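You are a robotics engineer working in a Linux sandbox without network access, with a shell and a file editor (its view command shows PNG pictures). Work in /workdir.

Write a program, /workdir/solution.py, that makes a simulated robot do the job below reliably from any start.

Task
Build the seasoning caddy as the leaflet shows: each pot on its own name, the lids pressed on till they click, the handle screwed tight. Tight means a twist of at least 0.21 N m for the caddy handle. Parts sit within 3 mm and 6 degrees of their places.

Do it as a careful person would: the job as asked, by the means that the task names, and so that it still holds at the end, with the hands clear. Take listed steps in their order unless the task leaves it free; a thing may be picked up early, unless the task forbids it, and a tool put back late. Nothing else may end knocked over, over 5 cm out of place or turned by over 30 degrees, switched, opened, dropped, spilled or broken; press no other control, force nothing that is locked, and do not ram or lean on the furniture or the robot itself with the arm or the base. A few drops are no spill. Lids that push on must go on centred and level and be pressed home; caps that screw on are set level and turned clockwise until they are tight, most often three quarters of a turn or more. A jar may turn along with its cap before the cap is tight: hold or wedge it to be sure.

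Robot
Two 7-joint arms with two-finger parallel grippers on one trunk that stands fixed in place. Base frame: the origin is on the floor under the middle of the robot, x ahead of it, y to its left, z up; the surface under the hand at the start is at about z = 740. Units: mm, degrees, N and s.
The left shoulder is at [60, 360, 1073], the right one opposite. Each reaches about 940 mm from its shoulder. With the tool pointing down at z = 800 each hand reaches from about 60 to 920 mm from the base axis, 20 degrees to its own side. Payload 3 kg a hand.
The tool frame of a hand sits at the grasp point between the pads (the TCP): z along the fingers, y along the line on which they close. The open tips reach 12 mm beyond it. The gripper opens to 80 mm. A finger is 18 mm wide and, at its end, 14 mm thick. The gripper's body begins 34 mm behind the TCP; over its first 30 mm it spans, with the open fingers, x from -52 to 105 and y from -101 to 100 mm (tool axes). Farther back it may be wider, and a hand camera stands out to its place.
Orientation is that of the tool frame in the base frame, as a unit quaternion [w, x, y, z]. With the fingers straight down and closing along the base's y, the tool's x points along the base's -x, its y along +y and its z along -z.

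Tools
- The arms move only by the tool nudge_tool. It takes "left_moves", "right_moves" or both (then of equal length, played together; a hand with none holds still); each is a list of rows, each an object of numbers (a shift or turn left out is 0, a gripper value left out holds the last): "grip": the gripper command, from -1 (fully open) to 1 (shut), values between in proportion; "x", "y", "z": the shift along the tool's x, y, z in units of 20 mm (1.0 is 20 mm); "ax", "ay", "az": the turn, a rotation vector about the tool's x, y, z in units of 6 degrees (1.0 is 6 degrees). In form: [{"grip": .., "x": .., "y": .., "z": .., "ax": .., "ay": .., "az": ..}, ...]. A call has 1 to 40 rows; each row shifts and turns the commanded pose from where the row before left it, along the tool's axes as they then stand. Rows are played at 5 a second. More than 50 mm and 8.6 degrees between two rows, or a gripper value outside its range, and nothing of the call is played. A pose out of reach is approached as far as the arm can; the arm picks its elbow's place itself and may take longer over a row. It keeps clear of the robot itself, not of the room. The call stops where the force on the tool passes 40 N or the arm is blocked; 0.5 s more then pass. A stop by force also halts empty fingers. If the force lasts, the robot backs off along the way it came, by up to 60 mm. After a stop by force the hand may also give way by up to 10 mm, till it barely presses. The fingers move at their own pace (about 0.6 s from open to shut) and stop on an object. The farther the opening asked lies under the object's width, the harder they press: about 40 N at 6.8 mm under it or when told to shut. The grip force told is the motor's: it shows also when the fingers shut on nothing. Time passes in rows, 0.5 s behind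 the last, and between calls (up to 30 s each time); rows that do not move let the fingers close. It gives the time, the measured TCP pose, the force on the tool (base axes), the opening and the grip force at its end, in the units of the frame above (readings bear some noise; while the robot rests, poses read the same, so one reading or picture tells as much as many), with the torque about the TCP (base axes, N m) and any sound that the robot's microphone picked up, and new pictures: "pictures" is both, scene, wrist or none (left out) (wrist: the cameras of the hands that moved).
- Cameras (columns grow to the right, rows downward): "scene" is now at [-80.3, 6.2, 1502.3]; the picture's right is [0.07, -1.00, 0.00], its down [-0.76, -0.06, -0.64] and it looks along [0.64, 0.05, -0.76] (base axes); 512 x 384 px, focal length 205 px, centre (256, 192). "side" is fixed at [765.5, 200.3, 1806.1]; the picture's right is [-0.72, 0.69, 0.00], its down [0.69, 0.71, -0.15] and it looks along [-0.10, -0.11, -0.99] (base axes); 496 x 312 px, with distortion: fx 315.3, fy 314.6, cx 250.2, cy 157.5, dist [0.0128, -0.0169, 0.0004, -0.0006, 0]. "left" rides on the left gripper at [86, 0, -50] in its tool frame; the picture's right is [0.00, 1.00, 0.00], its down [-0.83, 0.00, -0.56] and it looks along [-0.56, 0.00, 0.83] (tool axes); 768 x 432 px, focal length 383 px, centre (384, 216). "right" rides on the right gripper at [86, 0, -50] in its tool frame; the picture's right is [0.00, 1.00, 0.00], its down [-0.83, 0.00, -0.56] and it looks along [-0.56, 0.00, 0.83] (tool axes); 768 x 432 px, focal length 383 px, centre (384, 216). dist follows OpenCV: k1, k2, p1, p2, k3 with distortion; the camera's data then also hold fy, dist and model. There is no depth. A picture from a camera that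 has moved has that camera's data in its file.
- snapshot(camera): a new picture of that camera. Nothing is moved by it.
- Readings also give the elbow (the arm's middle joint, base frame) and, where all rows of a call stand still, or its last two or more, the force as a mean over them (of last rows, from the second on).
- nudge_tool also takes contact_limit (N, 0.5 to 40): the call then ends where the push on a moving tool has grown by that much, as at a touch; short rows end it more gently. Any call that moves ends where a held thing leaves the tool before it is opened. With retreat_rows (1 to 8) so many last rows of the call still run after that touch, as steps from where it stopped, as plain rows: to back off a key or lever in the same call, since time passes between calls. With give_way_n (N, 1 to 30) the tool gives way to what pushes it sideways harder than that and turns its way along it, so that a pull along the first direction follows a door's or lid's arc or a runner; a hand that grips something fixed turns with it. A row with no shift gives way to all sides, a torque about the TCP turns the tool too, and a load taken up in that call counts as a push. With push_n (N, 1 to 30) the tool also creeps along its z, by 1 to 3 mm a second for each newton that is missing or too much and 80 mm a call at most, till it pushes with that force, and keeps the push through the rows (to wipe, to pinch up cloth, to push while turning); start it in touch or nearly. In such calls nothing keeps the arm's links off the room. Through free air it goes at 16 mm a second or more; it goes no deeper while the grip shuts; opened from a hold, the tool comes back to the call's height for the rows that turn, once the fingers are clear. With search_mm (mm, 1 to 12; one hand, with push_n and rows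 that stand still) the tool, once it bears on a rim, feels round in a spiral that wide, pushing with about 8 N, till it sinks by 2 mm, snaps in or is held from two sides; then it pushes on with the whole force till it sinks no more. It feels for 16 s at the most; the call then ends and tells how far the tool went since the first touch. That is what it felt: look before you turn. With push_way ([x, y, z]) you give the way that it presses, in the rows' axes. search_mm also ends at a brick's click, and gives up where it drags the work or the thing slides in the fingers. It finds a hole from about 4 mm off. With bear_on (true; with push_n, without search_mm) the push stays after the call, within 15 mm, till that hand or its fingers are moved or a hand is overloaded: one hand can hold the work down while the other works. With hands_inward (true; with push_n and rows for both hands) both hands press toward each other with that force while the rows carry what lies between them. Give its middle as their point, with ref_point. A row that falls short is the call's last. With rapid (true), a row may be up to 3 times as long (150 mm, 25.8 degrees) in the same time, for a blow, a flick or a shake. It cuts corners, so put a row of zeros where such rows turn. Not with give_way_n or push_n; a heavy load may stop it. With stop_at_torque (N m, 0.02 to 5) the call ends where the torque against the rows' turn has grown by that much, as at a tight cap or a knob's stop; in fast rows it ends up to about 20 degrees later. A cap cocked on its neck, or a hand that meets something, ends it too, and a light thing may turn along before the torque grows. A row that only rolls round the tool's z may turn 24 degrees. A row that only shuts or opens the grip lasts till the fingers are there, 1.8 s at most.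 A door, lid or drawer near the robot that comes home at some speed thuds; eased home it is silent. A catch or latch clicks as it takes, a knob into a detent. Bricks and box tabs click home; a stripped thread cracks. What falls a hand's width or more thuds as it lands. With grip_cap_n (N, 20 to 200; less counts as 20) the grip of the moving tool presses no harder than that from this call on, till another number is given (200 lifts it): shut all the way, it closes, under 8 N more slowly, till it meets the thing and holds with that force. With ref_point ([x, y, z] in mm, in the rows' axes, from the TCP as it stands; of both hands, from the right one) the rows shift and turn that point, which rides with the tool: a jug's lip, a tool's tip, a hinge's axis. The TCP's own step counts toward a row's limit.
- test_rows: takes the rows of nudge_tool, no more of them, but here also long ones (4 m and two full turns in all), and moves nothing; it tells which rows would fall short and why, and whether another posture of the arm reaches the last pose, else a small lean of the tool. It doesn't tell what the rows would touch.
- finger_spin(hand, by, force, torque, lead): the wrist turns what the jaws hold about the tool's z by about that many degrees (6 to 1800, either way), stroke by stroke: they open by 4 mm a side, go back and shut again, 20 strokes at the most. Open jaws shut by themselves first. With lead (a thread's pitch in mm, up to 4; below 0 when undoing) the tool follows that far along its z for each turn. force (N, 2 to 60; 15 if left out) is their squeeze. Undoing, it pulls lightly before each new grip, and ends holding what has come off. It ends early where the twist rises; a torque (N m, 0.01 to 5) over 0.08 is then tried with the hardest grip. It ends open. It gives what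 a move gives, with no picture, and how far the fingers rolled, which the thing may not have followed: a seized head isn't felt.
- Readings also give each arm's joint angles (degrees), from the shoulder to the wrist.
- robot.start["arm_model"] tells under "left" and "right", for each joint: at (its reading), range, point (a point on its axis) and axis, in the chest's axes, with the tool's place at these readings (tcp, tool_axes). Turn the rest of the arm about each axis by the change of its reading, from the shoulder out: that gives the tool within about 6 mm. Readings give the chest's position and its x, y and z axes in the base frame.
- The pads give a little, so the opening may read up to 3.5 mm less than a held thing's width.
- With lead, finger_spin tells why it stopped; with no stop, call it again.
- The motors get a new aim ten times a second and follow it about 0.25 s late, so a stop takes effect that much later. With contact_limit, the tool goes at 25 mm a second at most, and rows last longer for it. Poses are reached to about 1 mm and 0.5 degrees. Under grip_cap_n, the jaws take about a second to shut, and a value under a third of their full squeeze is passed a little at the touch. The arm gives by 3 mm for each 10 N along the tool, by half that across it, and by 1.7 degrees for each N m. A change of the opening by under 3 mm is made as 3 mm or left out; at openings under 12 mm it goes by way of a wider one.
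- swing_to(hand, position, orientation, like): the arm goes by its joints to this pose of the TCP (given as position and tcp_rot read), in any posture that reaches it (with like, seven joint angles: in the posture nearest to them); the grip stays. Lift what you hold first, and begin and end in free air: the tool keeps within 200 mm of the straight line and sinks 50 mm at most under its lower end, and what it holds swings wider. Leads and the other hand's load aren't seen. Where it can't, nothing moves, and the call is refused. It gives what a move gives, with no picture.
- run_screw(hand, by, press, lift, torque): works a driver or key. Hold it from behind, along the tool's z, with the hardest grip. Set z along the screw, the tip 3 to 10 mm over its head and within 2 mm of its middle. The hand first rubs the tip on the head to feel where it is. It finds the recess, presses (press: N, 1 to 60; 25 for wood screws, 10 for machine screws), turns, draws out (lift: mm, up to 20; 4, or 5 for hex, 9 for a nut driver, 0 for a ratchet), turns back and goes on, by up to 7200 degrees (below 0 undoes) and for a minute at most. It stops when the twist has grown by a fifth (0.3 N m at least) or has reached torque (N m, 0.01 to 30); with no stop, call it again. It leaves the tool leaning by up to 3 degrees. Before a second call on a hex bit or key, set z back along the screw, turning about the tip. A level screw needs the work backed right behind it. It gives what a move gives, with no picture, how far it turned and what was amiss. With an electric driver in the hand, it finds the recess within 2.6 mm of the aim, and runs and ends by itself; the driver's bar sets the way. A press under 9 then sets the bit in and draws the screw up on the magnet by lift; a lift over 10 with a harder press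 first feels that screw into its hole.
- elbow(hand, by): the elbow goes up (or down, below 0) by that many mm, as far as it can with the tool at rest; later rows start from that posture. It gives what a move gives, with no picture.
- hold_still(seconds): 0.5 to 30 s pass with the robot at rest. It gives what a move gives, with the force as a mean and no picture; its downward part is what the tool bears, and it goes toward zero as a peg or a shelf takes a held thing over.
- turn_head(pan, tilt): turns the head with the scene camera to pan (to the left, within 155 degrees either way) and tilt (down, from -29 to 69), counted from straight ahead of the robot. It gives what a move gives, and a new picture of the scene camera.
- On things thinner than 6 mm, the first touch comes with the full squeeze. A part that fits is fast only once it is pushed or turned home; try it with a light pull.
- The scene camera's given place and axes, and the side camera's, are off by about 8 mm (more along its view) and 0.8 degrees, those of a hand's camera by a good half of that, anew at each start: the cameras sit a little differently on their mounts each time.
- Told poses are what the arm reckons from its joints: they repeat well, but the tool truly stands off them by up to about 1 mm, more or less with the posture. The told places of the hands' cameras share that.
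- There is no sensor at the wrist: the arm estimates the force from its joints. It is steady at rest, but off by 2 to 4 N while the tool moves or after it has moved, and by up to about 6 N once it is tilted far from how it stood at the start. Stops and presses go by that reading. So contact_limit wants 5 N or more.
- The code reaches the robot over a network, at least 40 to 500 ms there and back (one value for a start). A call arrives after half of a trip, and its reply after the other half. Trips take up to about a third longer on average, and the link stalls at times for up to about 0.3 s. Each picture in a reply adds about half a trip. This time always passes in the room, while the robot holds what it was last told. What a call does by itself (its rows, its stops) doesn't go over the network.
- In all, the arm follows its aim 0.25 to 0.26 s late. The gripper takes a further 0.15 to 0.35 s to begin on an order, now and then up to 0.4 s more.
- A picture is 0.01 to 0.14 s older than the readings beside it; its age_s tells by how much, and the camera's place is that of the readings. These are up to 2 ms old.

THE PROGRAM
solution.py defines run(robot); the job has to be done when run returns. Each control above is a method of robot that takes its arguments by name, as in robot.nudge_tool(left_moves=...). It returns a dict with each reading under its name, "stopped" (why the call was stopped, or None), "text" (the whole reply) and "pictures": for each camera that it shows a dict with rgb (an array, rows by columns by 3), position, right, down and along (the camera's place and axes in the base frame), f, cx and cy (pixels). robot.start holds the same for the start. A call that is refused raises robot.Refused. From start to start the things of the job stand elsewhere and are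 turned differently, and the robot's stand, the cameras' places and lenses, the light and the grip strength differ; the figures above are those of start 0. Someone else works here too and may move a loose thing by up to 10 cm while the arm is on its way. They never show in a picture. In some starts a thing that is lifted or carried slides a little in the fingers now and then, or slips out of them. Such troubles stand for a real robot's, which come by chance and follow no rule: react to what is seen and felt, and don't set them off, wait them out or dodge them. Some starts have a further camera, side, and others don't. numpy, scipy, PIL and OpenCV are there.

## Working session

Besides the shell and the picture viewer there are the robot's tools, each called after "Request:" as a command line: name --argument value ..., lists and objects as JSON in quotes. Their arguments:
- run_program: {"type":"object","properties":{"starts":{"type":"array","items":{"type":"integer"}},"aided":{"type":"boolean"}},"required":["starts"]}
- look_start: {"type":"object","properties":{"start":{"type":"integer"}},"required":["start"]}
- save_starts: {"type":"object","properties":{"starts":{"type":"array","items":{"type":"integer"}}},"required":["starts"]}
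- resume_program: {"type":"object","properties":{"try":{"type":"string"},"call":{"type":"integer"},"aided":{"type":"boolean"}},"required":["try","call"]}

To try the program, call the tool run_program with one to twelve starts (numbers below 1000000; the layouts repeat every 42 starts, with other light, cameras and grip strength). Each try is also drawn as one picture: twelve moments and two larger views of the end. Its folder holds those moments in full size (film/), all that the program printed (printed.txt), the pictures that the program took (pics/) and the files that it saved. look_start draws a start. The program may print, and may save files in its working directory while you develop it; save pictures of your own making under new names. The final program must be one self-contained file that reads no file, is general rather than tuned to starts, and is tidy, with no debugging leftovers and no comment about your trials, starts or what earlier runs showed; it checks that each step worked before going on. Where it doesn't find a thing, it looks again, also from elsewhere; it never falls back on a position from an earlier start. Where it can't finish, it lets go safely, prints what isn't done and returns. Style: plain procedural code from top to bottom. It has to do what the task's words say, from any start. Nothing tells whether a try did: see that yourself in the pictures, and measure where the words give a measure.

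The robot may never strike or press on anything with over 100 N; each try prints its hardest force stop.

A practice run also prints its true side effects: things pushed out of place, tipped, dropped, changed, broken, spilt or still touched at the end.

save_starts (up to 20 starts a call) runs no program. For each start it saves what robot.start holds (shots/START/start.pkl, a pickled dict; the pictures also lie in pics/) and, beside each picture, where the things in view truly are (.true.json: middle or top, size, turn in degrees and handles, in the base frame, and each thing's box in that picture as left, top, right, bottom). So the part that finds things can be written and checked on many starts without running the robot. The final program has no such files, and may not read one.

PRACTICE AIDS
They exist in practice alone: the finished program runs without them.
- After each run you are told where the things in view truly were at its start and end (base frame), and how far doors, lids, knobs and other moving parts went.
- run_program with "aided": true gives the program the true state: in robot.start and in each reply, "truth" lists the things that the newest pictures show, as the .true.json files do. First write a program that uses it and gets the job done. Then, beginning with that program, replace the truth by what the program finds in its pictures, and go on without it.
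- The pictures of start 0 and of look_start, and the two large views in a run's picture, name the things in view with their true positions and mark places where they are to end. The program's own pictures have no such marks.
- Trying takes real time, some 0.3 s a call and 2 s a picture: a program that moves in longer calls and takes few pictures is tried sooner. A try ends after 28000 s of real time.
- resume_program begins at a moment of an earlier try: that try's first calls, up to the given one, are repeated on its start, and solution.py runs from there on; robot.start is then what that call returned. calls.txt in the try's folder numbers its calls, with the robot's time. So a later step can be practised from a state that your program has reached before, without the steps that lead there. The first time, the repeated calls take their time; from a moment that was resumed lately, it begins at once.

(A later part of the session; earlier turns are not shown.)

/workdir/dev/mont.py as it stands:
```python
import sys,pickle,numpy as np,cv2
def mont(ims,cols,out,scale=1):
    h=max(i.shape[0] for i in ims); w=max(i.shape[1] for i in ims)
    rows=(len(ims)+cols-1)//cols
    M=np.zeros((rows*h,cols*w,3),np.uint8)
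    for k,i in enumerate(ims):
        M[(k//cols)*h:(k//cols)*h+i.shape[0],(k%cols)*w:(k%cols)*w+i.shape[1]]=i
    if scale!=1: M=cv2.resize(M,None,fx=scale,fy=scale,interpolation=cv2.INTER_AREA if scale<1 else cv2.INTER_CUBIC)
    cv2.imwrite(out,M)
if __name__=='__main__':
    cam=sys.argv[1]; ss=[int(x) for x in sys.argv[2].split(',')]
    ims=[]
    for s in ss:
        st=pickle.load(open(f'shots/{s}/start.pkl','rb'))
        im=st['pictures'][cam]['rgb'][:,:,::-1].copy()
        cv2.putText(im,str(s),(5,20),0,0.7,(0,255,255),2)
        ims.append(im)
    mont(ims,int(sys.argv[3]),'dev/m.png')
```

```bash
cd /workdir; cat dev/p4_steps.py
```

```text
# ---------------------------------------------------------------- looking around

FOUND = 0.68  # the least score of a pattern that counts


def seat(name):
    return things["base"] @ pose(SEATS[name])


def at_seat(name, frame):
    """Is this pose that of the part's seat, as nearly as the pictures can tell?"""
    miss = step_between(seat(name), frame)
    slack = 2 if name == "plate" else 6
    return np.linalg.norm(miss[:2]) < 5 and abs(miss[2]) < slack and tilt(frame) < slack


def leeway(name, frame):
    """How far the shifts and turns of a part that has been found may be off."""
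    if lying(frame):
        return (0.5, 8, 8, 6, 0.05, 0.01) if name in POTS else (4, 8, 8, 4, 5, 0.01)
    return (8, 8, 8, 6, 6, 4) if name == "plate" else (8, 8, 0.3, 0.05, 0.05, 0.01)


def move_caddy(base):
    change = base @ np.linalg.inv(things["base"])
    for name in done | {"base"}:
        things[name] = change @ things[name]


def photograph_table(variant):
    """Pictures of the whole table from both hands; each variant takes them from other places."""
    dx, dy = ((0, 0), (-55, -25), (-20, -60))[variant % 3]
    views = []
    for hand in sorted(SIDE, key=lambda hand: arms[hand]["parked"]):
        set_fingers(hand, 80)
        for x, y, pitch in ((460, 90, -8), (680, 110, 0), (675, 380, 0), (420, 360, -6)):
            travel(hand, tool_pose((x + dx, (y + dy) * SIDE[hand], 1075), 0, pitch))
            views.append(look(hand))
    seen.update(views=views, pixels={}, layers={}, count=seen.get("count", 0) + 1)


def guesses(name):
    """Scores and poses at which the survey may show a part, the likeliest first."""
    if name == "plate":
        yield find_plate(things)
    elif name == "handle":
        yield max(find_lying_handle(others("plate")), find_standing_handle(things),
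                  key=lambda match: match[0])
    else:
        yield find_lid(things) if name in LIDS else find_standing_pot(name, things)
    step = next(step for step in STEPS if not done.issuperset(step))
    if name in step:
        yield from (find_in_seat(name, seat(part)) for part in step if part not in done)
    if name in POTS:
        yield find_lying_pot(name, things)


def find_parts():
    """Find the parts that are not yet done. An outline has to bear out each doubtful guess."""
    missing = [name for name in PARTS if name not in done]
    for name in missing:
        things.pop(name, None)
    for name in missing:
        for score, frame in guesses(name):
            if score < FOUND or distance(frame[:3, 3] + 3 * frame[:3, 2], others("base", *done)) < -2:
                continue
            on_caddy = frame[2, 3] > TABLE + 30
            spread = (8, 8, 6, 10, 10, 2) if on_caddy else leeway(name, frame)
            fitted, quality = measure(name, frame, seen["views"], things, spread)
            if quality > 0.55 or (score > 0.85 and name not in POTS and not on_caddy):
                things[name] = fitted if quality > 0.55 else frame
                break


def survey():
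    photograph_table(seen["count"])
    former = things["base"]
    if not locate_caddy(seen["views"]):
        move_caddy((find_caddy(former) if "plate" in done else find_base())[1])
        if not locate_caddy(seen["views"]):
            move_caddy(former)
    find_parts()


def calibrate(hand):
    """Learn how the camera sits on the hand from pictures of the base taken all around."""
    shoulder = np.array([60, 360 * SIDE[hand]])
    line = things["base"][:2, 3] - shoulder
    span = np.linalg.norm(line)
    sightings = []
    for reach, z, turn in ((min(span - 110, 680), 930, 0), (min(span, 730), 905, 80),
                           (min(span, 730), 905, 0), (min(span, 730), 905, -80)):
        travel(hand, tool_pose((*(shoulder + line / span * reach), z), heading(line) + turn))
        view = look(hand)
        frame, quality = measure("base", things["base"], [view], things, (8, 8, 8, 2, 2, 4), 16)
        if quality > 0.7:
            sightings.append((view["told"], np.linalg.inv(camera_pose(view)) @ frame))
    if len(sightings) < 3:
        return False

    def base_at(values):
        return things["base"] @ pose((values[6], values[7], 0), values[8])

    def residuals(values):
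        misses = [step_between(base_at(values), told @ small_step(values[:6]) @ sighting)
                  for told, sighting in sightings]
        return np.r_[values[:6] / (20, 20, 20, 2, 2, 2), (np.array(misses) * (1, 1, 1, 2, 2, 3)).ravel()]

    fit = least_squares(residuals, np.zeros(9))
    if abs(fit.fun[6:]).max() > 2:
        return False
    arms[hand]["correction"] = small_step(fit.x[:6])
    things["base"] = base_at(fit.x)
    return True


def get_bearings():
    """Find the base, the leaflet and the walls, calibrate both cameras, find the parts."""
    waiting = ["right", "left"]
    for variant in range(4):
        photograph_table(variant)
        find_walls()
        score, frame = find_leaflet()
        if score > 0.6:
            things["leaflet"] = frame
        score, frame = find_base()
        if score > 0.55:
            things["base"] = frame
            waiting = [hand for hand in waiting if not calibrate(hand)]
        if not waiting:
            seen.update(pixels={}, layers={})
            find_parts()
            return True
    return False


def locate_caddy(views):
    """Measure the caddy anew. False if it isn't within a few mm of where it was."""
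    name = "plate" if "plate" in done else "base"
    frame, quality = measure(name, things[name], views, things, (8, 8, 0.05, 0.02, 0.02, 4))
    if quality > 0.5:
        x, y, *_, yaw = step_between(things[name], frame)
        move_caddy(things["base"] @ pose((x, y, 0), yaw))
    return quality > 0.5


# ---------------------------------------------------------------- picking and setting down

def holding(hand):
    held = arms[hand]["held"]
    return bool(held) and abs(reading(hand, "finger_gap") - held.width) < 4


def locate(hand, name, hold):
    """Measure a part from above its grasp. False if it isn't where it was."""
    for _ in range(3):
        frame = things[name] @ hold
        lowest = transform(frame, hand_points(reading(hand, "finger_gap")))[:, 2].min()
        over = shifted(frame, z=max(125 if name == "plate" else 75, TABLE + 82 - lowest))
        if not travel(hand, over):
            return False
        views = [look(hand)]
        if lying(things[name]):
            sideways = over[:3, 1] * -np.sign(over[:3, 1] @ from_shoulder(hand, over))
            travel(hand, shifted(over, *(sideways * 70 + (0, 0, 10))))
            views.append(look(hand))
        frame, quality = measure(name, things[name], views, things, leeway(name, things[name]))
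        if quality < 0.55:
            return False
        moved = np.linalg.norm(frame[:3, 3] - things[name][:3, 3])
        things[name] = frame
        if moved < 12:
            return travel(hand, at_height(frame @ hold, over[2, 3]))
    return False


def take_hold(name, way):
    """Come down on a part, feeling for anything in the way, and shut the fingers on it."""
    hand, grip, spin = way.hand, way.grip, way.pick_spin
    if name != "plate":
        things[name], spin = things[name] @ pose(yaw=spin), 0
    hold = grasp(grip, spin, way.pitch)
    set_fingers(hand, grip.opening, grip_cap_n=200)
    missed.append(things[name] @ hold)
    if not locate(hand, name, hold):
        return False
    wanted = things[name] @ hold
    goal = above_table(wanted, grip.opening)
    to_table = goal[2, 3] > wanted[2, 3]
    move_exactly(hand, at_height(goal, arms[hand]["aim"][2, 3]))
    touched = move(hand, shifted(goal, z=10), 5, contact_limit=7)
    if not touched:
        touched = move(hand, shifted(goal, z=-2.5 * to_table), 1.2, contact_limit=5)
    if touched:
        rise(hand, 1)
    short = tool(hand)[2, 3] - wanted[2, 3]
    if short < 12.5 and (name == "plate" or tool(hand)[2, 3] - goal[2, 3] < 7):
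        set_fingers(hand, 0)
        in_hand = np.linalg.inv(shifted(wanted, z=short)) @ things[name]
        arms[hand]["held"] = Held(name, in_hand, grip.width)
    if holding(hand):
        missed.pop()
    else:
        let_go(hand, grip.opening)
    return holding(hand)


def measure_held(hand, view):
    """See how the part sits in the fingers now; of a pot, only a short arc of the rim shows."""
    held = arms[hand]["held"]
    spread = {"plate": (3, 3, 3, 3, 3, 1), "pot": (0.01, 1, 2, 0.01, 0.01, 0.01),
              "lid": (2, 1, 1, 0.02, 0.15, 0.01), "handle": (2, 1, 0.4, 0.4, 4, 0.01)}
    frame, quality = measure(held.name, view["tool"] @ held.pose, [view], {},
                             spread[kind(held.name)], 4)
    if quality > 0.55:
        arms[hand]["held"] = held._replace(pose=np.linalg.inv(view["tool"]) @ frame)


def pick(name, way):
    if not take_hold(name, way):
        return False
    rise(way.hand, 25, 5)
    if not holding(way.hand):
        let_go(way.hand, way.grip.opening)
    elif not lying(things[name]):
        measure_held(way.hand, look(way.hand))
    return holding(way.hand)


def let_go(hand, opening):
    """Open the fingers and draw back upward."""
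    arms[hand]["held"] = None
    set_fingers(hand, opening)
    rise(hand, 45, 8)


def tool_for(hand, place, spin):
    """Tool pose that puts the held part at a place, with the hand turned by spin on it."""
    name, in_hand, _ = arms[hand]["held"]
    turn = spin - heading(np.linalg.inv(in_hand)[:3, 1]) + 90
    if name == "plate":
        turn = 90 * round(turn / 90)
    return place @ pose(yaw=turn) @ np.linalg.inv(in_hand)


def lower(hand, goal, start, spare):
    """Feel the way down from start mm over a pose to spare mm under it; gives the height left."""
    move_exactly(hand, shifted(goal, z=start))
    move(hand, shifted(goal, z=-spare), 2, contact_limit=6)
    return tool(hand)[2, 3] - goal[2, 3]


def release_gently(hand):
    """Lower what the hand holds till it bears on something, and let it go there."""
    held = arms[hand]["held"]
    if holding(hand):
        aim = arms[hand]["aim"]
        lowest = transform(aim, hand_points(held.width, held))[:, 2].min()
        move(hand, shifted(aim, z=TABLE - lowest - 8), 2.5, contact_limit=6)
        rise(hand, 1)
        set_fingers(hand, held.width + 4)
        things[held.name] = tool(hand) @ held.pose
    let_go(hand, 80 if held is None else min(80, max(held.width + 16, 50 * (held.name == "handle"))))


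def set_down(hand, places):
    """Put the held part on the table, at the first (place, spin) that the arm gets to."""
    name, _, width = arms[hand]["held"]
    for place, spin in places:
        above = shifted(above_table(tool_for(hand, place, spin), width), z=18)
        if holding(hand) and travel(hand, above) and holding(hand):
            move_exactly(hand, above)
            release_gently(hand)
            things[name] = place
            return True
    release_gently(hand)
    return False


def pass_on(name, ways):
    """Bring a part to another place on the table."""
    if not ways or not pick(name, ways[0]):
        return False
    alike = [(way.target, way.drop_spin) for way in ways if way[1:5] == ways[0][1:5]]
    return set_down(ways[0].hand, alike[:6])


# ---------------------------------------------------------------- assembling

# Per part: height over its seat of the look before, height where feeling starts, height under
# which it has gone in, and the distance between tries.
ENTRY = {"plate": (85, 20, 6.0, 1.1), "pot": (85, 38, 8.0, 1.8), "lid": (60, 14, 4.0, 1.4),
         "handle": (75, 20, 8.0, 1.4)}
TIGHT = 0.21  # N m
HANDLE_LENGTH = 117


def take_aim(hand, name, spin):
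    """From above the caddy, see the held part and its seat together. Gives the tool's goal."""
    over = shifted(tool_for(hand, seat(name), spin), z=ENTRY[kind(name)][0])
    if not (travel(hand, over) and holding(hand)):
        return None
    view = look(hand)
    measure_held(hand, view)
    things[name] = view["tool"] @ arms[hand]["held"].pose
    if not locate_caddy([view]):
        return None
    place = seat(name)
    if name in LIDS:
        pot = POTS[LIDS.index(name)]
        rim, quality = measure(pot, seat(pot), [view], things, (0.6, 0.6, 0.3, 0.05, 0.05, 0.01), 1.5)
        if quality > 0.6:
            place[:2, 3] = rim[:2, 3]
    return tool_for(hand, place, spin)


def insert(hand, name, spin):
    """Lower the held part into its seat, trying round the aim where it meets a rim."""
    _, start, inside, spacing = ENTRY[kind(name)]
    for radius, bearings in ((0, [0]), (1, [0, 120, 240]), (0, [0]), (1, [60, 180, 300]),
                             (2, [30, 150, 270]), (2, [90, 210, 330])):
        goal = take_aim(hand, name, spin)
        if goal is None:
            return False
        move(hand, at_height(goal, arms[hand]["aim"][2, 3]))
        for bearing in bearings:
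            trial = shifted(goal, *(pose(yaw=bearing)[:2, 0] * radius * spacing))
            left = lower(hand, trial, start, 0.5 if name == "handle" else 3)
            if left < inside or not holding(hand):
                return holding(hand)
    return False


def step_down(hand, by):
    """A small step of the commanded pose, which may lie inside what the tool presses on."""
    level = arms[hand]["aim"]
    rows = rows_along([shifted(level, z=-z) for z in np.linspace(0, by, 4)])
    return command("nudge_tool", **{hand + "_moves": rows})["stopped"]


def press_home(hand, clicks):
    """Press a lid step by step till it clicks, then take the pressure off."""
    for _ in range(18):
        if link["clicks"] > clicks or reading(hand, "contact_force")[2] > 37 or step_down(hand, 1.5):
            break
    for _ in range(4):
        push = reading(hand, "contact_force")[2]
        if push > 6:
            step_down(hand, 0.33 * (2 - push))
    arms[hand]["aim"] = tool(hand)
    return link["clicks"] > clicks


def turn_knob(hand, knob, pitch, yaws, squeeze):
    """Go to the first yaw, squeeze if told to, and turn on. Gives the moment at each further yaw."""
    set_fingers(hand, 44)
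    move(hand, tool_pose(knob, yaws[0], pitch), turn=8.4)
    move_exactly(hand, tool_pose(knob, yaws[0], pitch))
    if squeeze:
        set_fingers(hand, 0, grip_cap_n=squeeze)
    moments = []
    for yaw in yaws[1:]:
        move(hand, tool_pose(knob, yaw, pitch), turn=6)
        moments.append(reading(hand, "moment")[2])
    return moments


def feel_twist(hand, knob, pitch, ahead, squeeze):
    """The twist that the handle bears. Single moments are too noisy, so this is the mean over
    small steps with the fingers shut, less that with the fingers open."""
    yaws = ahead + np.arange(30, -25, -3)
    idle, loaded = (np.mean(turn_knob(hand, knob, pitch, yaws, force)[5:]) for force in (0, squeeze))
    return loaded - idle


def feel_top(hand, knob, pitch, ahead):
    """The height of the knob's top, by touching it with shut fingers."""
    set_fingers(hand, 44)
    move(hand, tool_pose(knob + (0, 0, 40), ahead, pitch), 10)
    set_fingers(hand, 0)
    lower(hand, tool_pose(knob + (0, 0, 20), ahead, pitch), 16, 0)
    top = transform(tool(hand), np.array([[-8, 0, 12], [8, 0, 12]]))[:, 2].min()
    move(hand, tool_pose(knob + (0, 0, 40), ahead, pitch), 10)
    return top


def screw_tight(hand):
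    """Run the handle down its four turns of thread and tighten it; it must then sit on the plate.

    The fingers' squeeze limits the twist: they slip at about 0.01 N m for each newton.
    """
    knob = transform(seat("handle"), np.array([0, 0, GRIPS["handle"][0].height + 2]))
    ahead = heading(from_shoulder(hand, tool(hand)))
    pitch = min(PITCHES["handle"], key=lambda pitch: max(
        posture_cost(hand, tool_pose(knob, ahead + yaw, pitch)) for yaw in (-35, 35)))
    sweep = 35 if pitch else 85
    twist = 0.0
    for angle, squeeze in ((1460, 34), (170, 40), (340, 40), (340, 40), (340, 40)):
        for _ in range(0, angle, 2 * sweep):
            turn_knob(hand, knob, pitch, (ahead + sweep, ahead - sweep), 24)
            if not holding(hand):
                return False
        twist = feel_twist(hand, knob, pitch, ahead, squeeze)
        if twist > TIGHT + 0.03:
            break
    else:
        return False
    if feel_top(hand, knob, pitch, ahead) < seat("handle")[2, 3] + HANDLE_LENGTH + 2.2:
        return True
    for _ in range(0, 500, 2 * sweep):  # it has jammed on the way down: free it for another go
        turn_knob(hand, knob, pitch, (ahead - sweep, ahead + sweep), 200)
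    return False


def fasten(hand, name, clicks):
    """Make the held part fast in its seat, let it go and look at it."""
    if name in LIDS + ["handle"]:
        if press_home(hand, clicks) if name in LIDS else screw_tight(hand):
            fast.add(name)
    else:
        rise(hand, 1)
    let_go(hand, arms[hand]["held"].width + 11)
    rise(hand, 50 if name == "plate" else 30)
    view, things[name] = look(hand), seat(name)
    if name != "plate":
        locate_caddy([view])
    spread = (5, 5, 5, 3, 3, 2) if name == "plate" else (3, 3, 2, 0.3, 0.3, 0.01)
    things[name], quality = measure(name, seat(name), [view], things, spread, 4)
    return quality > 0.45 and tick_off(name)


def tick_off(name):
    """Count a part as done if it was seen in its seat and, where it has to be, is fast."""
    if name in things and at_seat(name, things[name]) and name in ["plate", *POTS, *fast]:
        things[name] = seat(name)
        done.add(name)
    return name in done


def fit_part(name):
    """One go at putting a part in its seat. False if the table has to be looked over again."""
    if name not in things or tick_off(name):
        return name in done
    ways = [] if lying(things[name]) else carries(name, [seat(name)], PITCHES[kind(name)])
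    if not ways:
        return pass_on(name, ways_to_pass_on(name))
    way, clicks = ways[0], link["clicks"]
    if name == "handle" and at_seat(name, things[name]):
        return take_hold(name, way) and fasten(way.hand, name, clicks)
    if not pick(name, way):
        return False
    source, spin = things[name], way.pick_spin if name == "plate" else 0
    if insert(way.hand, name, way.drop_spin):
        return fasten(way.hand, name, clicks)
    if holding(way.hand):
        set_down(way.hand, [(source, spin)])
    else:
        let_go(way.hand, way.grip.opening)
    return False


def handle_in_the_way(name):
    """Does the handle rest on this part, or lie too near the caddy to be gripped in the end?"""
    if name == "handle" or not {name, "handle"} <= set(things) or not lying(things["handle"]):
        return False
    axis = transform(things["handle"], np.c_[np.zeros((20, 2)), np.linspace(0, 117, 20)])
    axis[:, 2] = things[name][2, 3] + 2
    finished = {**things, **{part: seat(part) for part in ["plate"] + POTS + LIDS}}
    costs = [places[0][0] for *_, places in picks("handle", LYING, finished)]
    return distance(axis, {name: things[name]}).min() < 8 or min(costs, default=np.inf) > 45


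def take_handiest_lid(name):
    """The lids are all alike: give this name to the loose one that is the easiest to bring
    over, or to one that lies on the caddy."""
    def cost(lid):
        if things[lid][2, 3] > TABLE + 30:
            return np.linalg.norm((things[lid] - seat(name))[:2, 3]) - 1e3
        return min([way.cost for way in carries(lid, [seat(name)], PITCHES["lid"])] + [1e3])

    loose = [lid for lid in LIDS if lid in things and lid not in done]
    if loose:
        best = min(loose, key=cost)
        frame, former = things.pop(best), things.pop(name, None)
        things[name] = frame
        if former is not None:
            things[best] = former


def work_on(name):
    """Up to three goes at a part, with a new look at the table after each that fails."""
    for _ in range(3):
        if name in LIDS:
            take_handiest_lid(name)
        ways = ways_to_lay_down("handle") if handle_in_the_way(name) else []
        if (ways and not pass_on("handle", ways)) or not fit_part(name):
            survey()
        if name in done:
            return


def assemble():
    for step in STEPS:
        if "handle" in step:
            survey()
        for name in sorted(step, key=lambda name: -seat(name)[0, 3]) * 3:
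            if name not in done:
                work_on(name)
        if not done.issuperset(step):
            return


def run(robot):
    for record in (arms, things, done, fast, missed, seen):
        record.clear()
    link.update(robot=robot, readings=robot.start, clicks=0)
    for hand in SIDE:
        arms[hand] = {"aim": tool(hand), "correction": np.eye(4), "held": None, "parked": False}
    try:
        if get_bearings():
            assemble()
    except robot.Refused as refusal:
        print("The robot refused a call:", refusal)
    for hand in SIDE:
        if arms[hand]["held"]:
            release_gently(hand)
        park(hand)
    missing = [name for name in PARTS if name not in done]
    print("Not done: " + ", ".join(missing) if missing else "The caddy is built.")
```

```bash
cd /workdir; cat dev/hooks.py; cat dev/vt.py; cat dev/ed.py; cat dev/build.sh; cat dev/slides.py; ls dev
```

```text
# ================================================================ debugging hooks
import pickle as _pk, time as _tm, traceback as _tb
np.set_printoptions(precision=1, suppress=True, linewidth=220)
_LOG = []; _depth = [0]; _T = {}
_OUT = []
def _p(*a): _OUT.append(' '.join(map(str, [f"{link['readings'].get('time_s', 0):6.0f}", ' ' * _depth[0], *a])))
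def _p0(*a): print(f"{link['readings'].get('time_s', 0):6.0f}", ' ' * _depth[0], *a)
def _fmt(a):
    if isinstance(a, np.ndarray) and a.shape == (4, 4): return f"<{a[:3,3]} y{heading(a[:2,0]):.1f} t{tilt(a):.1f}>"
    if isinstance(a, (tuple, list)): return '(' + ' '.join(_fmt(x) for x in a[:7]) + ')'
    if isinstance(a, dict): return '{}'
    if isinstance(a, (float, np.floating)): return f'{a:.2f}'
    return str(a)
def _wrap(n, enter=True):
    f = globals()[n]
    def g(*a, **k):
        if enter: _p('>', n, *map(_fmt, a))
        _depth[0] += 1
        try: r = f(*a, **k)
        finally: _depth[0] -= 1
        _p('<', n, *([] if enter else map(_fmt, a[:1])), '=', _fmt(r)); return r
    globals()[n] = g
for _n in 'survey fit_part pick insert set_down press_home screw_tight pass_on'.split():
    if _n in globals(): _wrap(_n)
for _n in 'calibrate lower tick_off locate feel_twist feel_top swing find_base find_plate find_standing_pot find_in_seat find_lid find_lying_handle find_standing_handle find_leaflet find_caddy find_lying_pot'.split():
    if _n in globals(): _wrap(_n, False)
def _truth(name, near):
    k = {'plate': 'well plate'}.get(name, 'lid' if 'lid' in name else name.split()[0])
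    c = [t for t in _T.get('now') or [] if k in t['name']]
    return min(c, key=lambda t: np.linalg.norm(np.array(t['centre']) - near)) if c else None
_measure = measure
def measure(name, guess, views, scene, spread, *a, **k):
    T, q = _measure(name, guess, views, scene, spread, *a, **k)
    c = transform(T, np.array([0, 0, {'base': 26, 'plate': 1.5, 'pot': 35, 'lid': 14, 'handle': 58.5}[kind(name)]]))
    t = _truth(name, c); h = views[0]['hand']; held = arms[h]['held'] and arms[h]['held'][0] == name
    _p('measure', 'HELD' if held else '', name, f"#{views[0]['id']} q{q:.2f} step", step_between(guess, T), 'at', c, f'tilt {tilt(T):.1f}',
       *(['truth-est', t['centre'] - c, 'tilt', t['tilt']] if t else []))
    _LOG.append(dict(type='measure', name=name, guess=guess, views=[v['id'] for v in views], scene=dict(scene), spread=spread, args=a, kw=k, T=T, q=q, held=bool(held), truth=t, corr=arms[h]['correction']))
    return T, q
_VIEWS = []
def look(hand):
    r = link['robot'].snapshot(camera=hand); p = r['pictures'][hand]; _T['now'] = r.get('truth')
    v = make_view(hand, p, tool(hand), reading(hand, 'finger_gap')); v['id'] = len(_VIEWS)
    _VIEWS.append(dict(hand=hand, picture={k: (cv2.imencode('.jpg', x, [1, 97, cv2.IMWRITE_JPEG_SAMPLING_FACTOR, cv2.IMWRITE_JPEG_SAMPLING_FACTOR_444])[1] if k == 'rgb' else x) for k, x in p.items()}, tool=v['tool'], gap=v['gap'], truth=r.get('truth'), table=arms[hand]['table colour'], things=dict(things), done=set(done), held=arms[hand]['held'] and tuple(arms[hand]['held']), corr=arms[hand]['correction']))
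    if arms[hand]['held']:
        n, H, _ = arms[hand]['held']; c = transform(v['tool'] @ H, np.array([0, 0, {'plate': 1.5, 'pot': 35, 'lid': 14, 'handle': 58.5}[kind(n)]])); t = _truth(n, c)
        if t: _p('inhand truth-model (tool axes)', v['tool'][:3, :3].T @ (t['centre'] - c), 'tilt', t['tilt'])
    return v
_command = command; _N = [0]
def command(control, **a):
    r = _command(control, **a); h = 'left' if 'left_moves' in a else 'right'
    rows = a.get(h + '_moves', [{}])
    h = a.get('hand', h)
    if 'right wall' in things:
        gap = r['right_elbow'][1] - things['right wall'][1, 3] - 100
        if gap < _T.get('elbow', 1e9): _T['elbow'] = gap
        if gap < 150 and h == 'right': _p('ELBOW', round(gap), control, r['right_elbow'], r['right_position'], r['right_joint angles'])
    if r['stopped']: r2 = r['stopped']; r2 = 'touch' if 'changed by as much' in r2 else r2
    if r['stopped'] and r2 != 'touch' and 'torque' not in r2: _T.setdefault('odd', []).append(f"{r['time_s']:.0f} " + (f"slip {arms[h]['held'] and arms[h]['held'][0]} {np.round(r[h + '_position'])}" if 'left the tool' in r2 else r2[15:90]))
    extra = {k: v for k, v in r.items() if not k.startswith(('stops so', 'hardest', 'left_', 'right_', 'time', 'chest', 'head ', 'left joints', 'right joints', 'text', 'pictures', 'truth', 'stopped'))}
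    if 'heard' in r and 'thud' in str(r['heard']): _T.setdefault('odd', []).append(f"{r['time_s']:.0f} thud")
    if r['stopped'] or extra or 'grip' in rows[0] or len(a) > 1 or abs(r[h + '_contact_force'][2]) > 6:
        _p('  .', h[0], len(rows), rows[0].get('grip', ''), {k: v for k, v in a.items() if 'moves' not in k and k not in ('position', 'orientation', 'like')} or '', np.array(r[h + '_position']), 'F', r[h + '_contact_force'], 'M', r[h + '_moment'][2], 'gap', r[h + '_finger_gap'], r[h + '_finger_force'], (r['stopped'] and r2 or '')[:110], extra or '')
    return r
def _note(n):
    f = globals()[n]
    def g(*a):
        r = f(*a); _T.setdefault('tw', []).append(f'{n[5:]} {r:.2f}'); return r
    globals()[n] = g
_note('feel_twist'); _note('feel_top')
_run = run
def run(robot):
    t = _tm.process_time()
    try: _run(robot)
    except Exception: print(_tb.format_exc())
    open('trace.txt', 'w').write('\n'.join(_OUT) + '\n')
    _pk.dump(dict(log=_LOG, views=_VIEWS), open('dbg.pkl', 'wb'))
    print('cpu', round(_tm.process_time() - t), 'views', len(_VIEWS), 'time', link['readings']['time_s'], 'done', len(done), 'elbow', round(_T.get('elbow', 0)), 'surveys', seen.get('count'), *_T.get('odd', [])[:5], *_T.get('tw', []))
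import sys,time
sys.path.insert(0,'/workdir/dev')
import glob
for f in sorted(glob.glob('/workdir/dev/p[0-9]_*.py')): exec(compile(open(f).read(),f,'exec'))
from data import *
from mont import mont
np.set_printoptions(precision=2,suppress=True,linewidth=170)
def reset():
    arms.clear(); things.clear(); done.clear(); seen.clear()
    for h in SIDE: arms[h]={'correction':np.eye(4),'held':None}
def V(p):
    h=p['cam']; r=p['read']; q=r[h+'_tcp_rot']; T=np.eye(4); T[:3,:3]=Rotation.from_quat([*q[1:],q[0]]).as_matrix(); T[:3,3]=r[h+'_position']
    v=make_view(h,p,T,r[h+'_finger_gap']); v['rgb']=p['rgb']; return v
def truth_scene(th):
    S={};k=0
    for t in th:
        n=t['name'];c=t['centre']
        if 'base' in n: S['base']=pose((c[0],c[1],740),t['yaw'])
        elif 'well' in n: S['plate']=pose((c[0],c[1],c[2]-1),t['yaw'])
        elif 'lid' in n: k+=1; S['lid %d'%k]=pose((c[0],c[1],c[2]-14))
        elif n.endswith('pot'): S[n.split()[0]+' pot']=pose((c[0],c[1],c[2]-35))
    return S
def draw(v,items,scene={},zoom=None,text='',size=380):
    im=v['rgb'][:,:,::-1].copy(); K=4; px=[]
    for n,T,col in items:
        P,o,c=outline(n,T,v,scene); px.append((project(v,transform(T,P)),col))
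    al=np.vstack([p for p,c in px])
    if len(al)==0: al=np.array([[0,0],[767,431.]])
    c=(al.min(0)+al.max(0))/2; s=size/(np.ptp(al,axis=0).max()+40)
    M=np.array([[-s,0,size/2+s*c[0]],[0,-s,size/2+s*c[1]]]); im=cv2.warpAffine(im,M,(size,size),flags=cv2.INTER_CUBIC)
    for p,col in px:
        for q in p@M[:,:2].T+M[:,2]: cv2.circle(im,tuple((q*16).astype(int)),16,col,-1,cv2.LINE_AA,4)
    cv2.putText(im,text,(3,14),0,.45,(0,255,255),1); return im
def calib(views,base):
    h=views[0]['hand']; arms[h]['correction']=np.eye(4); obs=[]
    for v in views:
        T,q=measure('base',base,[v],{},[8,8,8,2,2,4],12); obs.append((v['told'],np.linalg.inv(v['told'])@T,q))
    def res(x):
        B=base@pose((x[6],x[7],0),x[8])
        return np.concatenate([step_between(B,t@small_step(x[:6])@o)*[1,1,1,2,2,3] for t,o,q in obs]+[x[:6]/[20,20,20,2,2,2]])
    o=least_squares(res,np.zeros(9)); arms[h]['correction']=small_step(o.x[:6])
    return o.x,base@pose((o.x[6],o.x[7],0),o.x[8]),o.fun[:-6].reshape(-1,6),[q for _,_,q in obs]
def load(run):
    D=pickle.load(open(f'/workdir/runs/{run}/dbg.pkl','rb')); return D
def W(D,i,corr=None):
    d=D['views'][i]; p=dict(d['picture']); p['rgb']=cv2.imdecode(p['rgb'],1); h=d['hand']
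    arms[h]['table colour']=d['table']; arms[h]['correction']=d['corr'] if corr is None else corr
    v=make_view(h,p,d['tool'],d['gap']); v['rgb']=p['rgb']; v['id']=i; return v
def use(D,ids):
    seen.update(views=[W(D,i) for i in ids],pixels={},layers={})
    for h in SIDE: arms[h]['correction']=[d['corr'] for d in D['views'] if d['hand']==h][-1]
COL=dict(table=(60,60,120),grey=(220,220,220),green=(0,200,0),yellow=(0,220,255),red=(0,0,255),wood=(200,60,0))
def mapimg(z): return sum(layer(c,z)[...,None]*np.array(v) for c,v in COL.items()).astype(np.uint8)[::-1,::-1].copy()
import glob
def rep(old,new,count=1):
    hits=[f for f in sorted(glob.glob('/workdir/dev/p[0-9]_*.py'))+['/workdir/dev/hooks.py'] if old in open(f).read()]
    assert hits,('not found',old[:80])
    s=open(hits[0]).read(); assert count==0 or s.count(old)==count,('count',s.count(old),old[:80])
    open(hits[0],'w').write(s.replace(old,new))
def fn(name,new):
    """replace a whole top-level function"""
    import re
    for f in sorted(glob.glob('/workdir/dev/p[0-9]_*.py')):
        s=open(f).read(); m=re.search(r'^def '+name+r'\(.*?(?=^\n\n\S|\Z)',s,re.S|re.M)
        if m:
            new=new.strip('\n')
            open(f,'w').write(s[:m.start()]+(new+'\n' if new else '')+(s[m.end():] if new else s[m.end():].lstrip('\n'))); return
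    raise KeyError(name)
#!/bin/bash
cd /workdir; cat dev/p[0-9]_*.py > solution.py; [ "$1" = final ] || cat dev/hooks.py >> solution.py
python3 -c "import solution" && wc -l solution.py
import sys,glob,pickle,numpy as np
np.set_printoptions(precision=1,suppress=True)
for d in sorted(glob.glob('/workdir/runs/'+sys.argv[1]+'*/dbg.pkl')):
    D=pickle.load(open(d,'rb')); last=None; n=0
    for i,v in enumerate(D['views']):
        if not v['held'] or not v['truth']: last=None; continue
        name=v['held'][0]; k={'plate':'well plate'}.get(name,'lid' if 'lid' in name else name.split()[0])
        c=[t for t in v['truth'] if k in t['name']]
        if not c: continue
        t=min(c,key=lambda t:np.linalg.norm(np.array(t['centre'])-v['tool'][:3,3]))
        p=v['tool'][:3,:3].T@(np.array(t['centre'])-v['tool'][:3,3])
        if last is not None and last[0]==name:
            n+=1
            if abs(p-last[1]).max()>1.7 or abs(t['tilt']-last[2])>=2: print(d.split('/')[-2],i,name,'moved',p-last[1],'tilt',last[2],t['tilt'])
        last=name,p,t['tilt']
    print(d.split('/')[-2],'pairs',n)
build.sh
c1.py
c2.py
cal36.npy
data.py
ed.py
g1.py
g2.py
g3.py
hooks.py
lib0.py
m.png
m1.png
ml.py
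mont.py
mp.py
old_p3.txt
old_p4.txt
ov.py
ov2.py
p1_vision.py
p2_find.py
p3_motion.py
p4_steps.py
plan.py
slides.py
t1.py
t2.py
t3.py
t4.py
t5.py
t6.py
v0.py
vt.py
x1.py
x2.py
x3.py
x4.py
```

```bash
cd /workdir; for r in runs/028_*; do echo == $r; grep -n ELBOW $r/trace.txt | head -12; done; sed -n 1,60p runs/028_start0/trace.txt | cut -c1-220
```

```text
== runs/028_start0
12:    68   ELBOW 42 nudge_tool [-28.2, -513.0, 1348.0] [398.4, -399.5, 1075.8] [41.9, -42.5, -41.4, 145.4, -25.0, 80.6, 17.7]
83:   188   ELBOW 44 nudge_tool [-28.2, -511.0, 1348.8] [398.4, -399.3, 1076.0] [41.6, -42.2, -41.1, 145.4, -24.8, 80.6, 17.7]
85:   190   ELBOW 44 nudge_tool [-28.2, -511.0, 1348.8] [398.5, -399.4, 1076.0] [41.6, -42.2, -41.1, 145.4, -24.8, 80.6, 17.7]
== runs/028_start15
== runs/028_start20
10:    54   ELBOW 129 nudge_tool [-33.9, -438.2, 1376.0] [399.3, -399.4, 1074.5] [22.6, -34.4, -25.6, 146.3, -14.1, 75.9, 6.9]
40:    80    ELBOW 130 nudge_tool [-33.8, -438.0, 1375.7] [399.3, -399.5, 1074.5] [22.5, -34.4, -25.5, 146.3, -14.1, 75.9, 6.9]
44:    89     ELBOW 130 nudge_tool [-33.8, -438.0, 1375.7] [399.3, -399.6, 1074.5] [22.5, -34.4, -25.5, 146.3, -14.1, 75.9, 6.9]
== runs/028_start9
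     1    . l 1 -1.0  [ 494.3  308.2 1004.3] F [0.0, 0.0, 0.0] M 0.0 gap 80.0 0.1  
    19    . r 1 -1.0  [ 399.9 -399.8 1075. ] F [0.4, 1.3, -0.4] M -0.1 gap 80.0 0.0  
    33  < find_leaflet = (0.96 <[842.5 100.  740. ] y0.0 t27.0>)
    33  < find_base = (0.78 <[717.5 202.5 740. ] y12.0 t0.0>)
    44   measure  base #8 q0.99 step [ 1.8  2.  -4.6  0.2  0.2  1.6] at [718.9 204.7 761.4] tilt 0.3 truth-est [ 4.1 -5.7  4.6] tilt 0
    49   measure  base #9 q1.00 step [-1.8 -3.8 -3.7 -0.3  0.1  1.7] at [716.6 198.5 762.3] tilt 0.3 truth-est [6.4 0.5 3.7] tilt 0
    54      . r 1  {'hand': 'right'} [614.2 114.7 990.8] F [0.3, 0.4, -1.7] M -0.09 gap 80.0 0.0  
    54   < swing right = None
    58   measure  base #10 q1.00 step [ 2.1  1.7 -4.4  0.   0.2  1.5] at [719.3 204.6 761.6] tilt 0.2 truth-est [ 3.7 -5.6  4.4] tilt 0
    62   measure  base #11 q0.97 step [ 8.5 -1.2 -4.1  0.2  0.1  1.6] at [726.1 203.  761.9] tilt 0.3 truth-est [-3.1 -4.   4.1] tilt 0
    62  < calibrate right = True
    68   ELBOW 42 nudge_tool [-28.2, -513.0, 1348.0] [398.4, -399.5, 1075.8] [41.9, -42.5, -41.4, 145.4, -25.0, 80.6, 17.7]
    73   measure  base #12 q1.00 step [-2.4  3.  -4.7  0.3  0.4 -0.2] at [719.3 201.6 761.3] tilt 0.5 truth-est [ 3.7 -2.6  4.7] tilt 0
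    78   measure  base #13 q1.00 step [ 0.  -0.9 -4.6 -0.3 -0.1 -0.3] at [722.3 198.5 761.3] tilt 0.3 truth-est [0.7 0.5 4.7] tilt 0
    82   measure  base #14 q1.00 step [-1.3  2.7 -4.9  0.1  0.2 -0.2] at [720.3 201.6 761.1] tilt 0.2 truth-est [ 2.7 -2.6  4.9] tilt 0
    86   measure  base #15 q1.00 step [ 2.1  4.4 -5.2  0.4 -0.2  0. ] at [723.1 203.9 760.8] tilt 0.4 truth-est [-0.1 -4.9  5.2] tilt 0
    86  < calibrate left = True
    86  < find_plate {} = (0.97 <[ 530. -130.  754.] y75.0 t0.0>)
    86  measure  plate #0 q0.99 step [-0.9 -0.3 -1.4 -0.2 -0.   1.7] at [ 530.  -131.   754.1] tilt 0.2 truth-est [ 0.  -1.   0.9] tilt 0
    86  < find_standing_pot herb pot = (0.92 <[695.  457.5 740. ] y0.0 t0.0>)
    86  measure  herb pot #0 q1.00 step [-1.2 -1.9 -0.1 -0.  -0.  -0. ] at [693.8 455.6 774.9] tilt 0.0 truth-est [ 0.2 -1.6  0.1] tilt 0
    86  < find_standing_pot peanut pot = (1.05 <[512.5 177.5 740. ] y0.0 t0.0>)
    86  measure  peanut pot #0 q0.98 step [ 0.5 -1.2 -0.3 -0.   0.  -0. ] at [513.  176.3 774.7] tilt 0.0 truth-est [ 0.  -1.3  0.3] tilt 0
    86  < find_standing_pot chilli pot = (0.97 <[542.5 442.5 740. ] y0.0 t0.0>)
    86  measure  chilli pot #0 q1.00 step [-1.5 -1.5  0.   0.   0.  -0. ] at [541. 441. 775.] tilt 0.0 truth-est [-0. -1. -0.] tilt 0
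    86  < find_standing_pot sugar pot = (0.93 <[792.5 415.  740. ] y0.0 t0.0>)
    86  measure  sugar pot #0 q0.98 step [-0.9  0.7 -0.  -0.   0.  -0. ] at [791.6 415.7 775. ] tilt 0.0 truth-est [-0.6 -1.7  0. ] tilt 0
    86  < find_lid {} = (0.99 <[515. 305. 740.] y0.0 t0.0>)
    86  measure  lid 1 #0 q0.96 step [ 1.7 -0.8 -0.5  0.  -0.   0. ] at [516.7 304.2 753.5] tilt 0.0 truth-est [ 0.3 -1.2  0.5] tilt 0
    86  < find_lid {} = (0.99 <[487.5  40.  740. ] y0.0 t0.0>)
    86  measure  lid 2 #0 q0.94 step [-0.5 -0.6 -0.5 -0.  -0.  -0. ] at [487.   39.4 753.5] tilt 0.0 truth-est [-0.  -1.4  0.5] tilt 0
    86  < find_lid {} = (0.99 <[ 702.5 -330.   740. ] y0.0 t0.0>)
    86  measure  lid 3 #0 q0.99 step [ 0.6 -1.  -0.6 -0.  -0.  -0. ] at [ 703.1 -331.   753.4] tilt 0.0 truth-est [-0.1 -1.   0.6] tilt 0
    86  < find_lid {} = (0.98 <[ 712.5 -167.5  740. ] y0.0 t0.0>)
    86  measure  lid 4 #0 q0.99 step [ 0.2 -1.3 -0.7 -0.  -0.  -0. ] at [ 712.7 -168.8  753.3] tilt 0.0 truth-est [ 0.3 -1.2  0.7] tilt 0
    86  < find_lying_handle {} = (0.94 <[438.3 -51.5 752. ] y-150.0 t87.7>)
    86  < find_standing_handle {} = (0.64 <[720. 650. 740.] y0.0 t0.0>)
    86  measure  handle #0 q0.58 step [ 3.4 -2.8  1.2 -1.8  0.2 -0. ] at [386.1 -80.6 750.8] tilt 87.9 truth-est [ 0.9 -2.4  3.2] tilt 88
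    86  > fit_part plate
    86   < tick_off plate = False
    86   > pick plate (54.39 left (3 64.50 80) 0 225 <[723.  201.2 776. ] y13.2 t0.0> 315)
    97      . l 1 -1.0 {'grip_cap_n': 200} [722.3 199.4 905.1] F [1.6, -0.2, -0.5] M 0.2 gap 80.0 0.1  
   101        . l 1  {'hand': 'left'} [722.  199.1 990.5] F [0.6, 0.2, -0.8] M 0.14 gap 80.0 0.0  
   101     < swing left = None
   105     measure  plate #16 q1.00 step [ 0.8 -0.4  0.8  0.3  0.1 -0.1] at [ 530.6 -130.3  754.9] tilt 0.1 truth-est [-0.6 -1.7  0.1] tilt 0
   105    < locate left = True
   114      . l 23  {'contact_limit': 7} [ 530.7 -130.6  766. ] F [1.1, -0.4, 1.6] M 0.29 gap 80.0 0.1  
   116      . l 9  {'contact_limit': 5} [ 530.9 -130.5  765.9] F [1.0, -0.2, 1.0] M 0.32 gap 80.0 0.2 touch 
   119      . l 1 1.0  [ 530.9 -130.4  766.9] F [-0.2, 0.7, 1.8] M 0.22 gap 64.1 39.6  
   121    inhand truth-model (tool axes) [-1.4 -0.4 -0.7] tilt 0
   121    measure HELD plate #17 q0.78 step [ 0.8 -0.4  0.2 -0.1 -0.  -0.3] at [ 531.1 -128.9  779.5] tilt 0.1 truth-est [-0.1 -2.1  0.5] tilt 0
   121   < pick = True
   121   > insert left plate 315
   128    inhand truth-model (tool axes) [-0.6 -0.6  0.1] tilt 0
   128    measure HELD plate #18 q0.72 step [ 0.2 -0.9 -0.6  0.3 -0.1 -0. ] at [724.6 201.3 862.5] tilt 0.4 truth-est [-0.6 -1.3  0.5] tilt 0
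   128    measure  base #18 q0.93 step [ 0.3 -0.1  0.   0.   0.  -0.1] at [723.3 201.2 766. ] tilt 0.0 truth-est [-0.3 -2.2 -0. ] tilt 0
   137       . l 12  {'contact_limit': 6} [722.4 199.4 789.1] F [0.7, 0.5, 2.9] M 0.38 gap 64.1 39.9  
   137    < lower left = -0.78
   137   < insert = True
   139     . l 1 -0.8875  [722.3 200.2 787.9] F [1.4, 0.3, -1.3] M 0.13 gap 76.0 0.1  
```

```bash
cd /workdir; grep -n "fit_part handle" runs/028_start0/trace.txt; awk '/fit_part handle/{f=1} f' runs/028_start0/trace.txt | cut -c1-190 | head -120
```

```text
390:   720  > fit_part handle
412:   786  > fit_part handle
   720  > fit_part handle
   720   < tick_off handle = False
   720   > pass_on handle ((95.59 left (103 31 48) 66 360.00 <[540.   0. 740.] y0.0 t0.0> 210) (95.90 left (103 31 48) 66 360.00 <[540.   0. 740.] y0.0 t0.0> 225) (97.26 left (103 31 48) 66 
   720    > pick handle (95.59 left (103 31 48) 66 360.00 <[540.   0. 740.] y0.0 t0.0> 210)
   731       . l 1 -0.19999999999999996 {'grip_cap_n': 200} [ 419.9  360.6 1075.2] F [1.3, 1.4, 0.0] M 0.23 gap 47.8 0.0  
   744         . l 1  {'hand': 'left'} [ 349.5 -103.   990.2] F [0.0, -1.4, -0.6] M 0.06 gap 47.8 0.1  
   744      < swing left = None
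   747      measure  handle #80 q0.73 step [ 5.3  1.6 -0.5 -0.1 -2.7 -0. ] at [388.9 -82.  751.8] tilt 85.0 truth-est [-1.9 -1.   2.2] tilt 88
   750     < locate left = True
   756       . l 15  {'contact_limit': 7} [ 351.2 -103.4  765.2] F [0.3, -0.4, 0.5] M 0.08 gap 47.8 0.0  
   759       . l 9  {'contact_limit': 5} [ 350.7 -103.9  756.4] F [0.0, -0.7, 0.9] M 0.09 gap 47.8 0.1  
   761       . l 1 1.0  [ 350.7 -103.8  756.4] F [0.0, -0.7, 1.1] M 0.11 gap 30.7 39.5  
   763    < pick = True
   763    > set_down left ((<[540.   0. 740.] y0.0 t0.0> 210) (<[540.   0. 740.] y0.0 t0.0> 225) (<[540.  80. 740.] y0.0 t0.0> 240) (<[480.  40. 740.] y0.0 t0.0> 165) (<[480.  40. 740.] y0.0
   772        . l 1  {'hand': 'left'} [540.3   0.3 989.9] F [1.6, 1.6, 1.3] M 0.82 gap 30.7 40.0  
   772     < swing left = None
   780       . l 11  {'contact_limit': 6} [541.   -0.2 840.7] F [1.7, 1.4, 2.1] M 0.83 gap 30.7 39.4 touch 
   782       . l 1 0.125  [541.1  -0.  841.7] F [1.6, 1.3, 1.6] M 0.95 gap 34.8 0.1  
   784       . l 1 -0.25  [541.1  -0.  841.7] F [1.5, 1.2, 1.6] M 0.94 gap 49.9 0.0  
   786    < set_down = True
   786   < pass_on = True
   786  < fit_part = True
   786  > fit_part handle
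   786   < tick_off handle = False
   786   > pick handle (1.24 left (103 31 48) 0 330 <[724.2 203.5 779. ] y13.3 t0.0> 330)
   787      . l 1 -0.19999999999999996 {'grip_cap_n': 200} [541.4  -0.  886.4] F [1.6, 0.8, 0.9] M 0.63 gap 49.9 0.0  
   793        . l 1  {'hand': 'left'} [540.7   0.1 989.5] F [1.7, 0.6, -0.9] M 0.22 gap 49.9 0.1  
   793     < swing left = None
   796     measure  handle #82 q0.99 step [ 0.9  6.4 -1.1  0.  -0.1 -0. ] at [543.9   5.1 797.4] tilt 0.1 truth-est [ 0.1 -2.1  0.6] tilt 0
   797    < locate left = True
   804      . l 14  {'contact_limit': 7} [543.6   5.3 851.6] F [1.2, -0.9, 0.2] M 0.35 gap 49.9 0.1  
   807      . l 9  {'contact_limit': 5} [543.6   5.  842.6] F [1.3, -0.4, -0.4] M 0.12 gap 49.9 0.0  
   809      . l 1 1.0  [544.1   4.9 842.9] F [0.8, -0.3, 2.0] M 0.06 gap 31.3 40.2  
   811    inhand truth-model (tool axes) [-0.6 -0.4 -0.9] tilt 1
   811    measure HELD handle #83 q0.95 step [ 1.3  0.3  0.4 -0.5 -1.3 -0. ] at [544.1   6.4 822.4] tilt 1.3 truth-est [-0.1 -1.4  0.6] tilt 1
   811   < pick = True
   811   > insert left handle 330
   816    inhand truth-model (tool axes) [-1.2 -1.5 -1.2] tilt 1
   816    measure HELD handle #84 q0.71 step [ 0.9  0.4 -0.4 -0.1  0.   0. ] at [726.2 203.1 912.5] tilt 0.0 truth-est [-0.2 -2.1  1.5] tilt 1
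   816    measure  plate #84 q1.00 step [ 0.4  0.1 -0.  -0.  -0.  -0. ] at [724.5 203.7 777.5] tilt 0.0 truth-est [-0.5 -1.7 -0.5] tilt 0
   824       . l 11  {'contact_limit': 6} [723.6 201.9 885.8] F [0.8, -0.3, 0.5] M 0.28 gap 31.3 40.3 touch 
   824    < lower left = 3.07
   824   < insert = True
   824   > screw_tight left
   825      . l 1 -0.10000000000000009  [723.6 201.9 885.8] F [0.8, -0.2, 0.1] M 0.28 gap 44.1 0.1  
   833      . l 1 1.0 {'grip_cap_n': 24} [724.7 203.3 883.7] F [1.1, -0.4, -1.1] M 0.21 gap 31.3 23.4  
   842      . l 1 -0.10000000000000009  [723.7 199.9 883.4] F [0.9, -0.4, 0.8] M 0.15 gap 44.4 0.1  
   852      . l 1 1.0 {'grip_cap_n': 24} [724.6 203.9 884.3] F [0.0, -0.2, -1.1] M 0.24 gap 31.0 23.9  
   860      . l 1 -0.10000000000000009  [723.8 199.9 883.6] F [1.3, 1.9, -1.2] M 0.2 gap 44.1 0.0  
   870      . l 1 1.0 {'grip_cap_n': 24} [724.7 203.9 883.9] F [1.7, 0.3, -0.9] M 0.12 gap 31.3 21.4  
   878      . l 1 -0.10000000000000009  [723.  199.3 883.4] F [1.8, -1.0, -0.4] M 0.08 gap 44.4 0.0  
   888      . l 1 1.0 {'grip_cap_n': 24} [724.  203.6 884. ] F [1.8, 1.4, -0.3] M 0.12 gap 31.0 23.6  
   896      . l 1 -0.10000000000000009  [722.9 199.9 883.5] F [0.4, 0.4, -0.6] M 0.32 gap 44.1 0.0  
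   906      . l 1 1.0 {'grip_cap_n': 24} [724.1 204.3 884.4] F [1.1, 2.7, 0.0] M 0.15 gap 31.3 23.4  
   915      . l 1 -0.10000000000000009  [722.9 198.9 883.9] F [1.7, 0.7, -0.3] M 0.4 gap 44.4 0.0  
   924      . l 1 1.0 {'grip_cap_n': 24} [724.  203.5 884.2] F [-3.0, -0.4, 0.2] M 0.2 gap 31.0 23.9  
   933      . l 1 -0.10000000000000009  [723.  200.3 883.9] F [1.5, 0.7, -1.1] M 0.19 gap 44.1 0.0  
   942      . l 1 1.0 {'grip_cap_n': 24} [723.8 203.8 883.1] F [-3.0, 0.1, -0.3] M 0.42 gap 31.3 23.7  
   951      . l 1 -0.10000000000000009  [722.9 199.8 882.9] F [2.0, 0.1, -1.3] M 0.08 gap 44.1 0.1  
   961      . l 1 1.0 {'grip_cap_n': 24} [723.7 203.4 884.8] F [-2.8, 0.8, 0.0] M 0.11 gap 31.0 23.5  
   969      . l 1 -0.10000000000000009  [723.1 200.5 884.3] F [1.3, 0.2, -1.3] M 0.28 gap 44.1 0.0  
   979      . l 1 1.0 {'grip_cap_n': 24} [723.9 204.1 883.9] F [-2.8, 0.9, -0.7] M 0.18 gap 31.0 24.1  
   988       . l 1 -0.10000000000000009  [723.4 202.7 884.3] F [1.0, -0.6, -1.0] M 0.14 gap 44.1 0.1  
  1014       . l 1 -0.10000000000000009  [724.3 203.4 883.4] F [-0.2, 0.2, -0.1] M 0.04 gap 44.1 0.1  
  1022       . l 1 1.0 {'grip_cap_n': 34} [724.6 202.4 884.5] F [0.7, -3.3, -0.3] M 0.41 gap 30.7 30.1  
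  1039       . l 1   [723.3 203.9 884.2] F [-5.2, -12.3, 6.8] M 0.68 gap 30.7 31.0  
  1040    < feel_twist left = 0.35
  1042       . l 1 -0.10000000000000009  [723.6 202.9 884.3] F [0.9, -0.4, -1.2] M 0.46 gap 43.8 0.1  
  1046       . l 1 1.0  [726.2 210.7 920.6] F [1.1, -0.4, -2.2] M 0.15 gap 0.0 24.9  
  1051        . l 8  {'contact_limit': 6} [724.5 204.  907.9] F [1.6, 0.4, -1.2] M 0.25 gap 0.0 24.9 touch 
  1051     < lower left = 3.90
  1052    < feel_top left = 895.90
  1052   < screw_tight = True
  1054     . l 1 -0.050000000000000044  [724.3 203.3 924.2] F [0.7, 0.2, -0.8] M 0.2 gap 42.3 0.1  
  1057   measure  plate #85 q0.92 step [-5.1  7.4 -0.  -0.  -0.  -5. ] at [717.8 209.7 777.5] tilt 0.0 truth-est [ 0.2 -1.7 -0.5] tilt 0
  1057   measure  handle #85 q0.75 step [ 0.4 -0.8 -1.3 -0.2 -0.4  0. ] at [717.9 209.1 836.2] tilt 0.4 truth-est [ 0.1 -1.1  0.8] tilt 0
  1057   < tick_off handle = True
  1057  < fit_part = True
```

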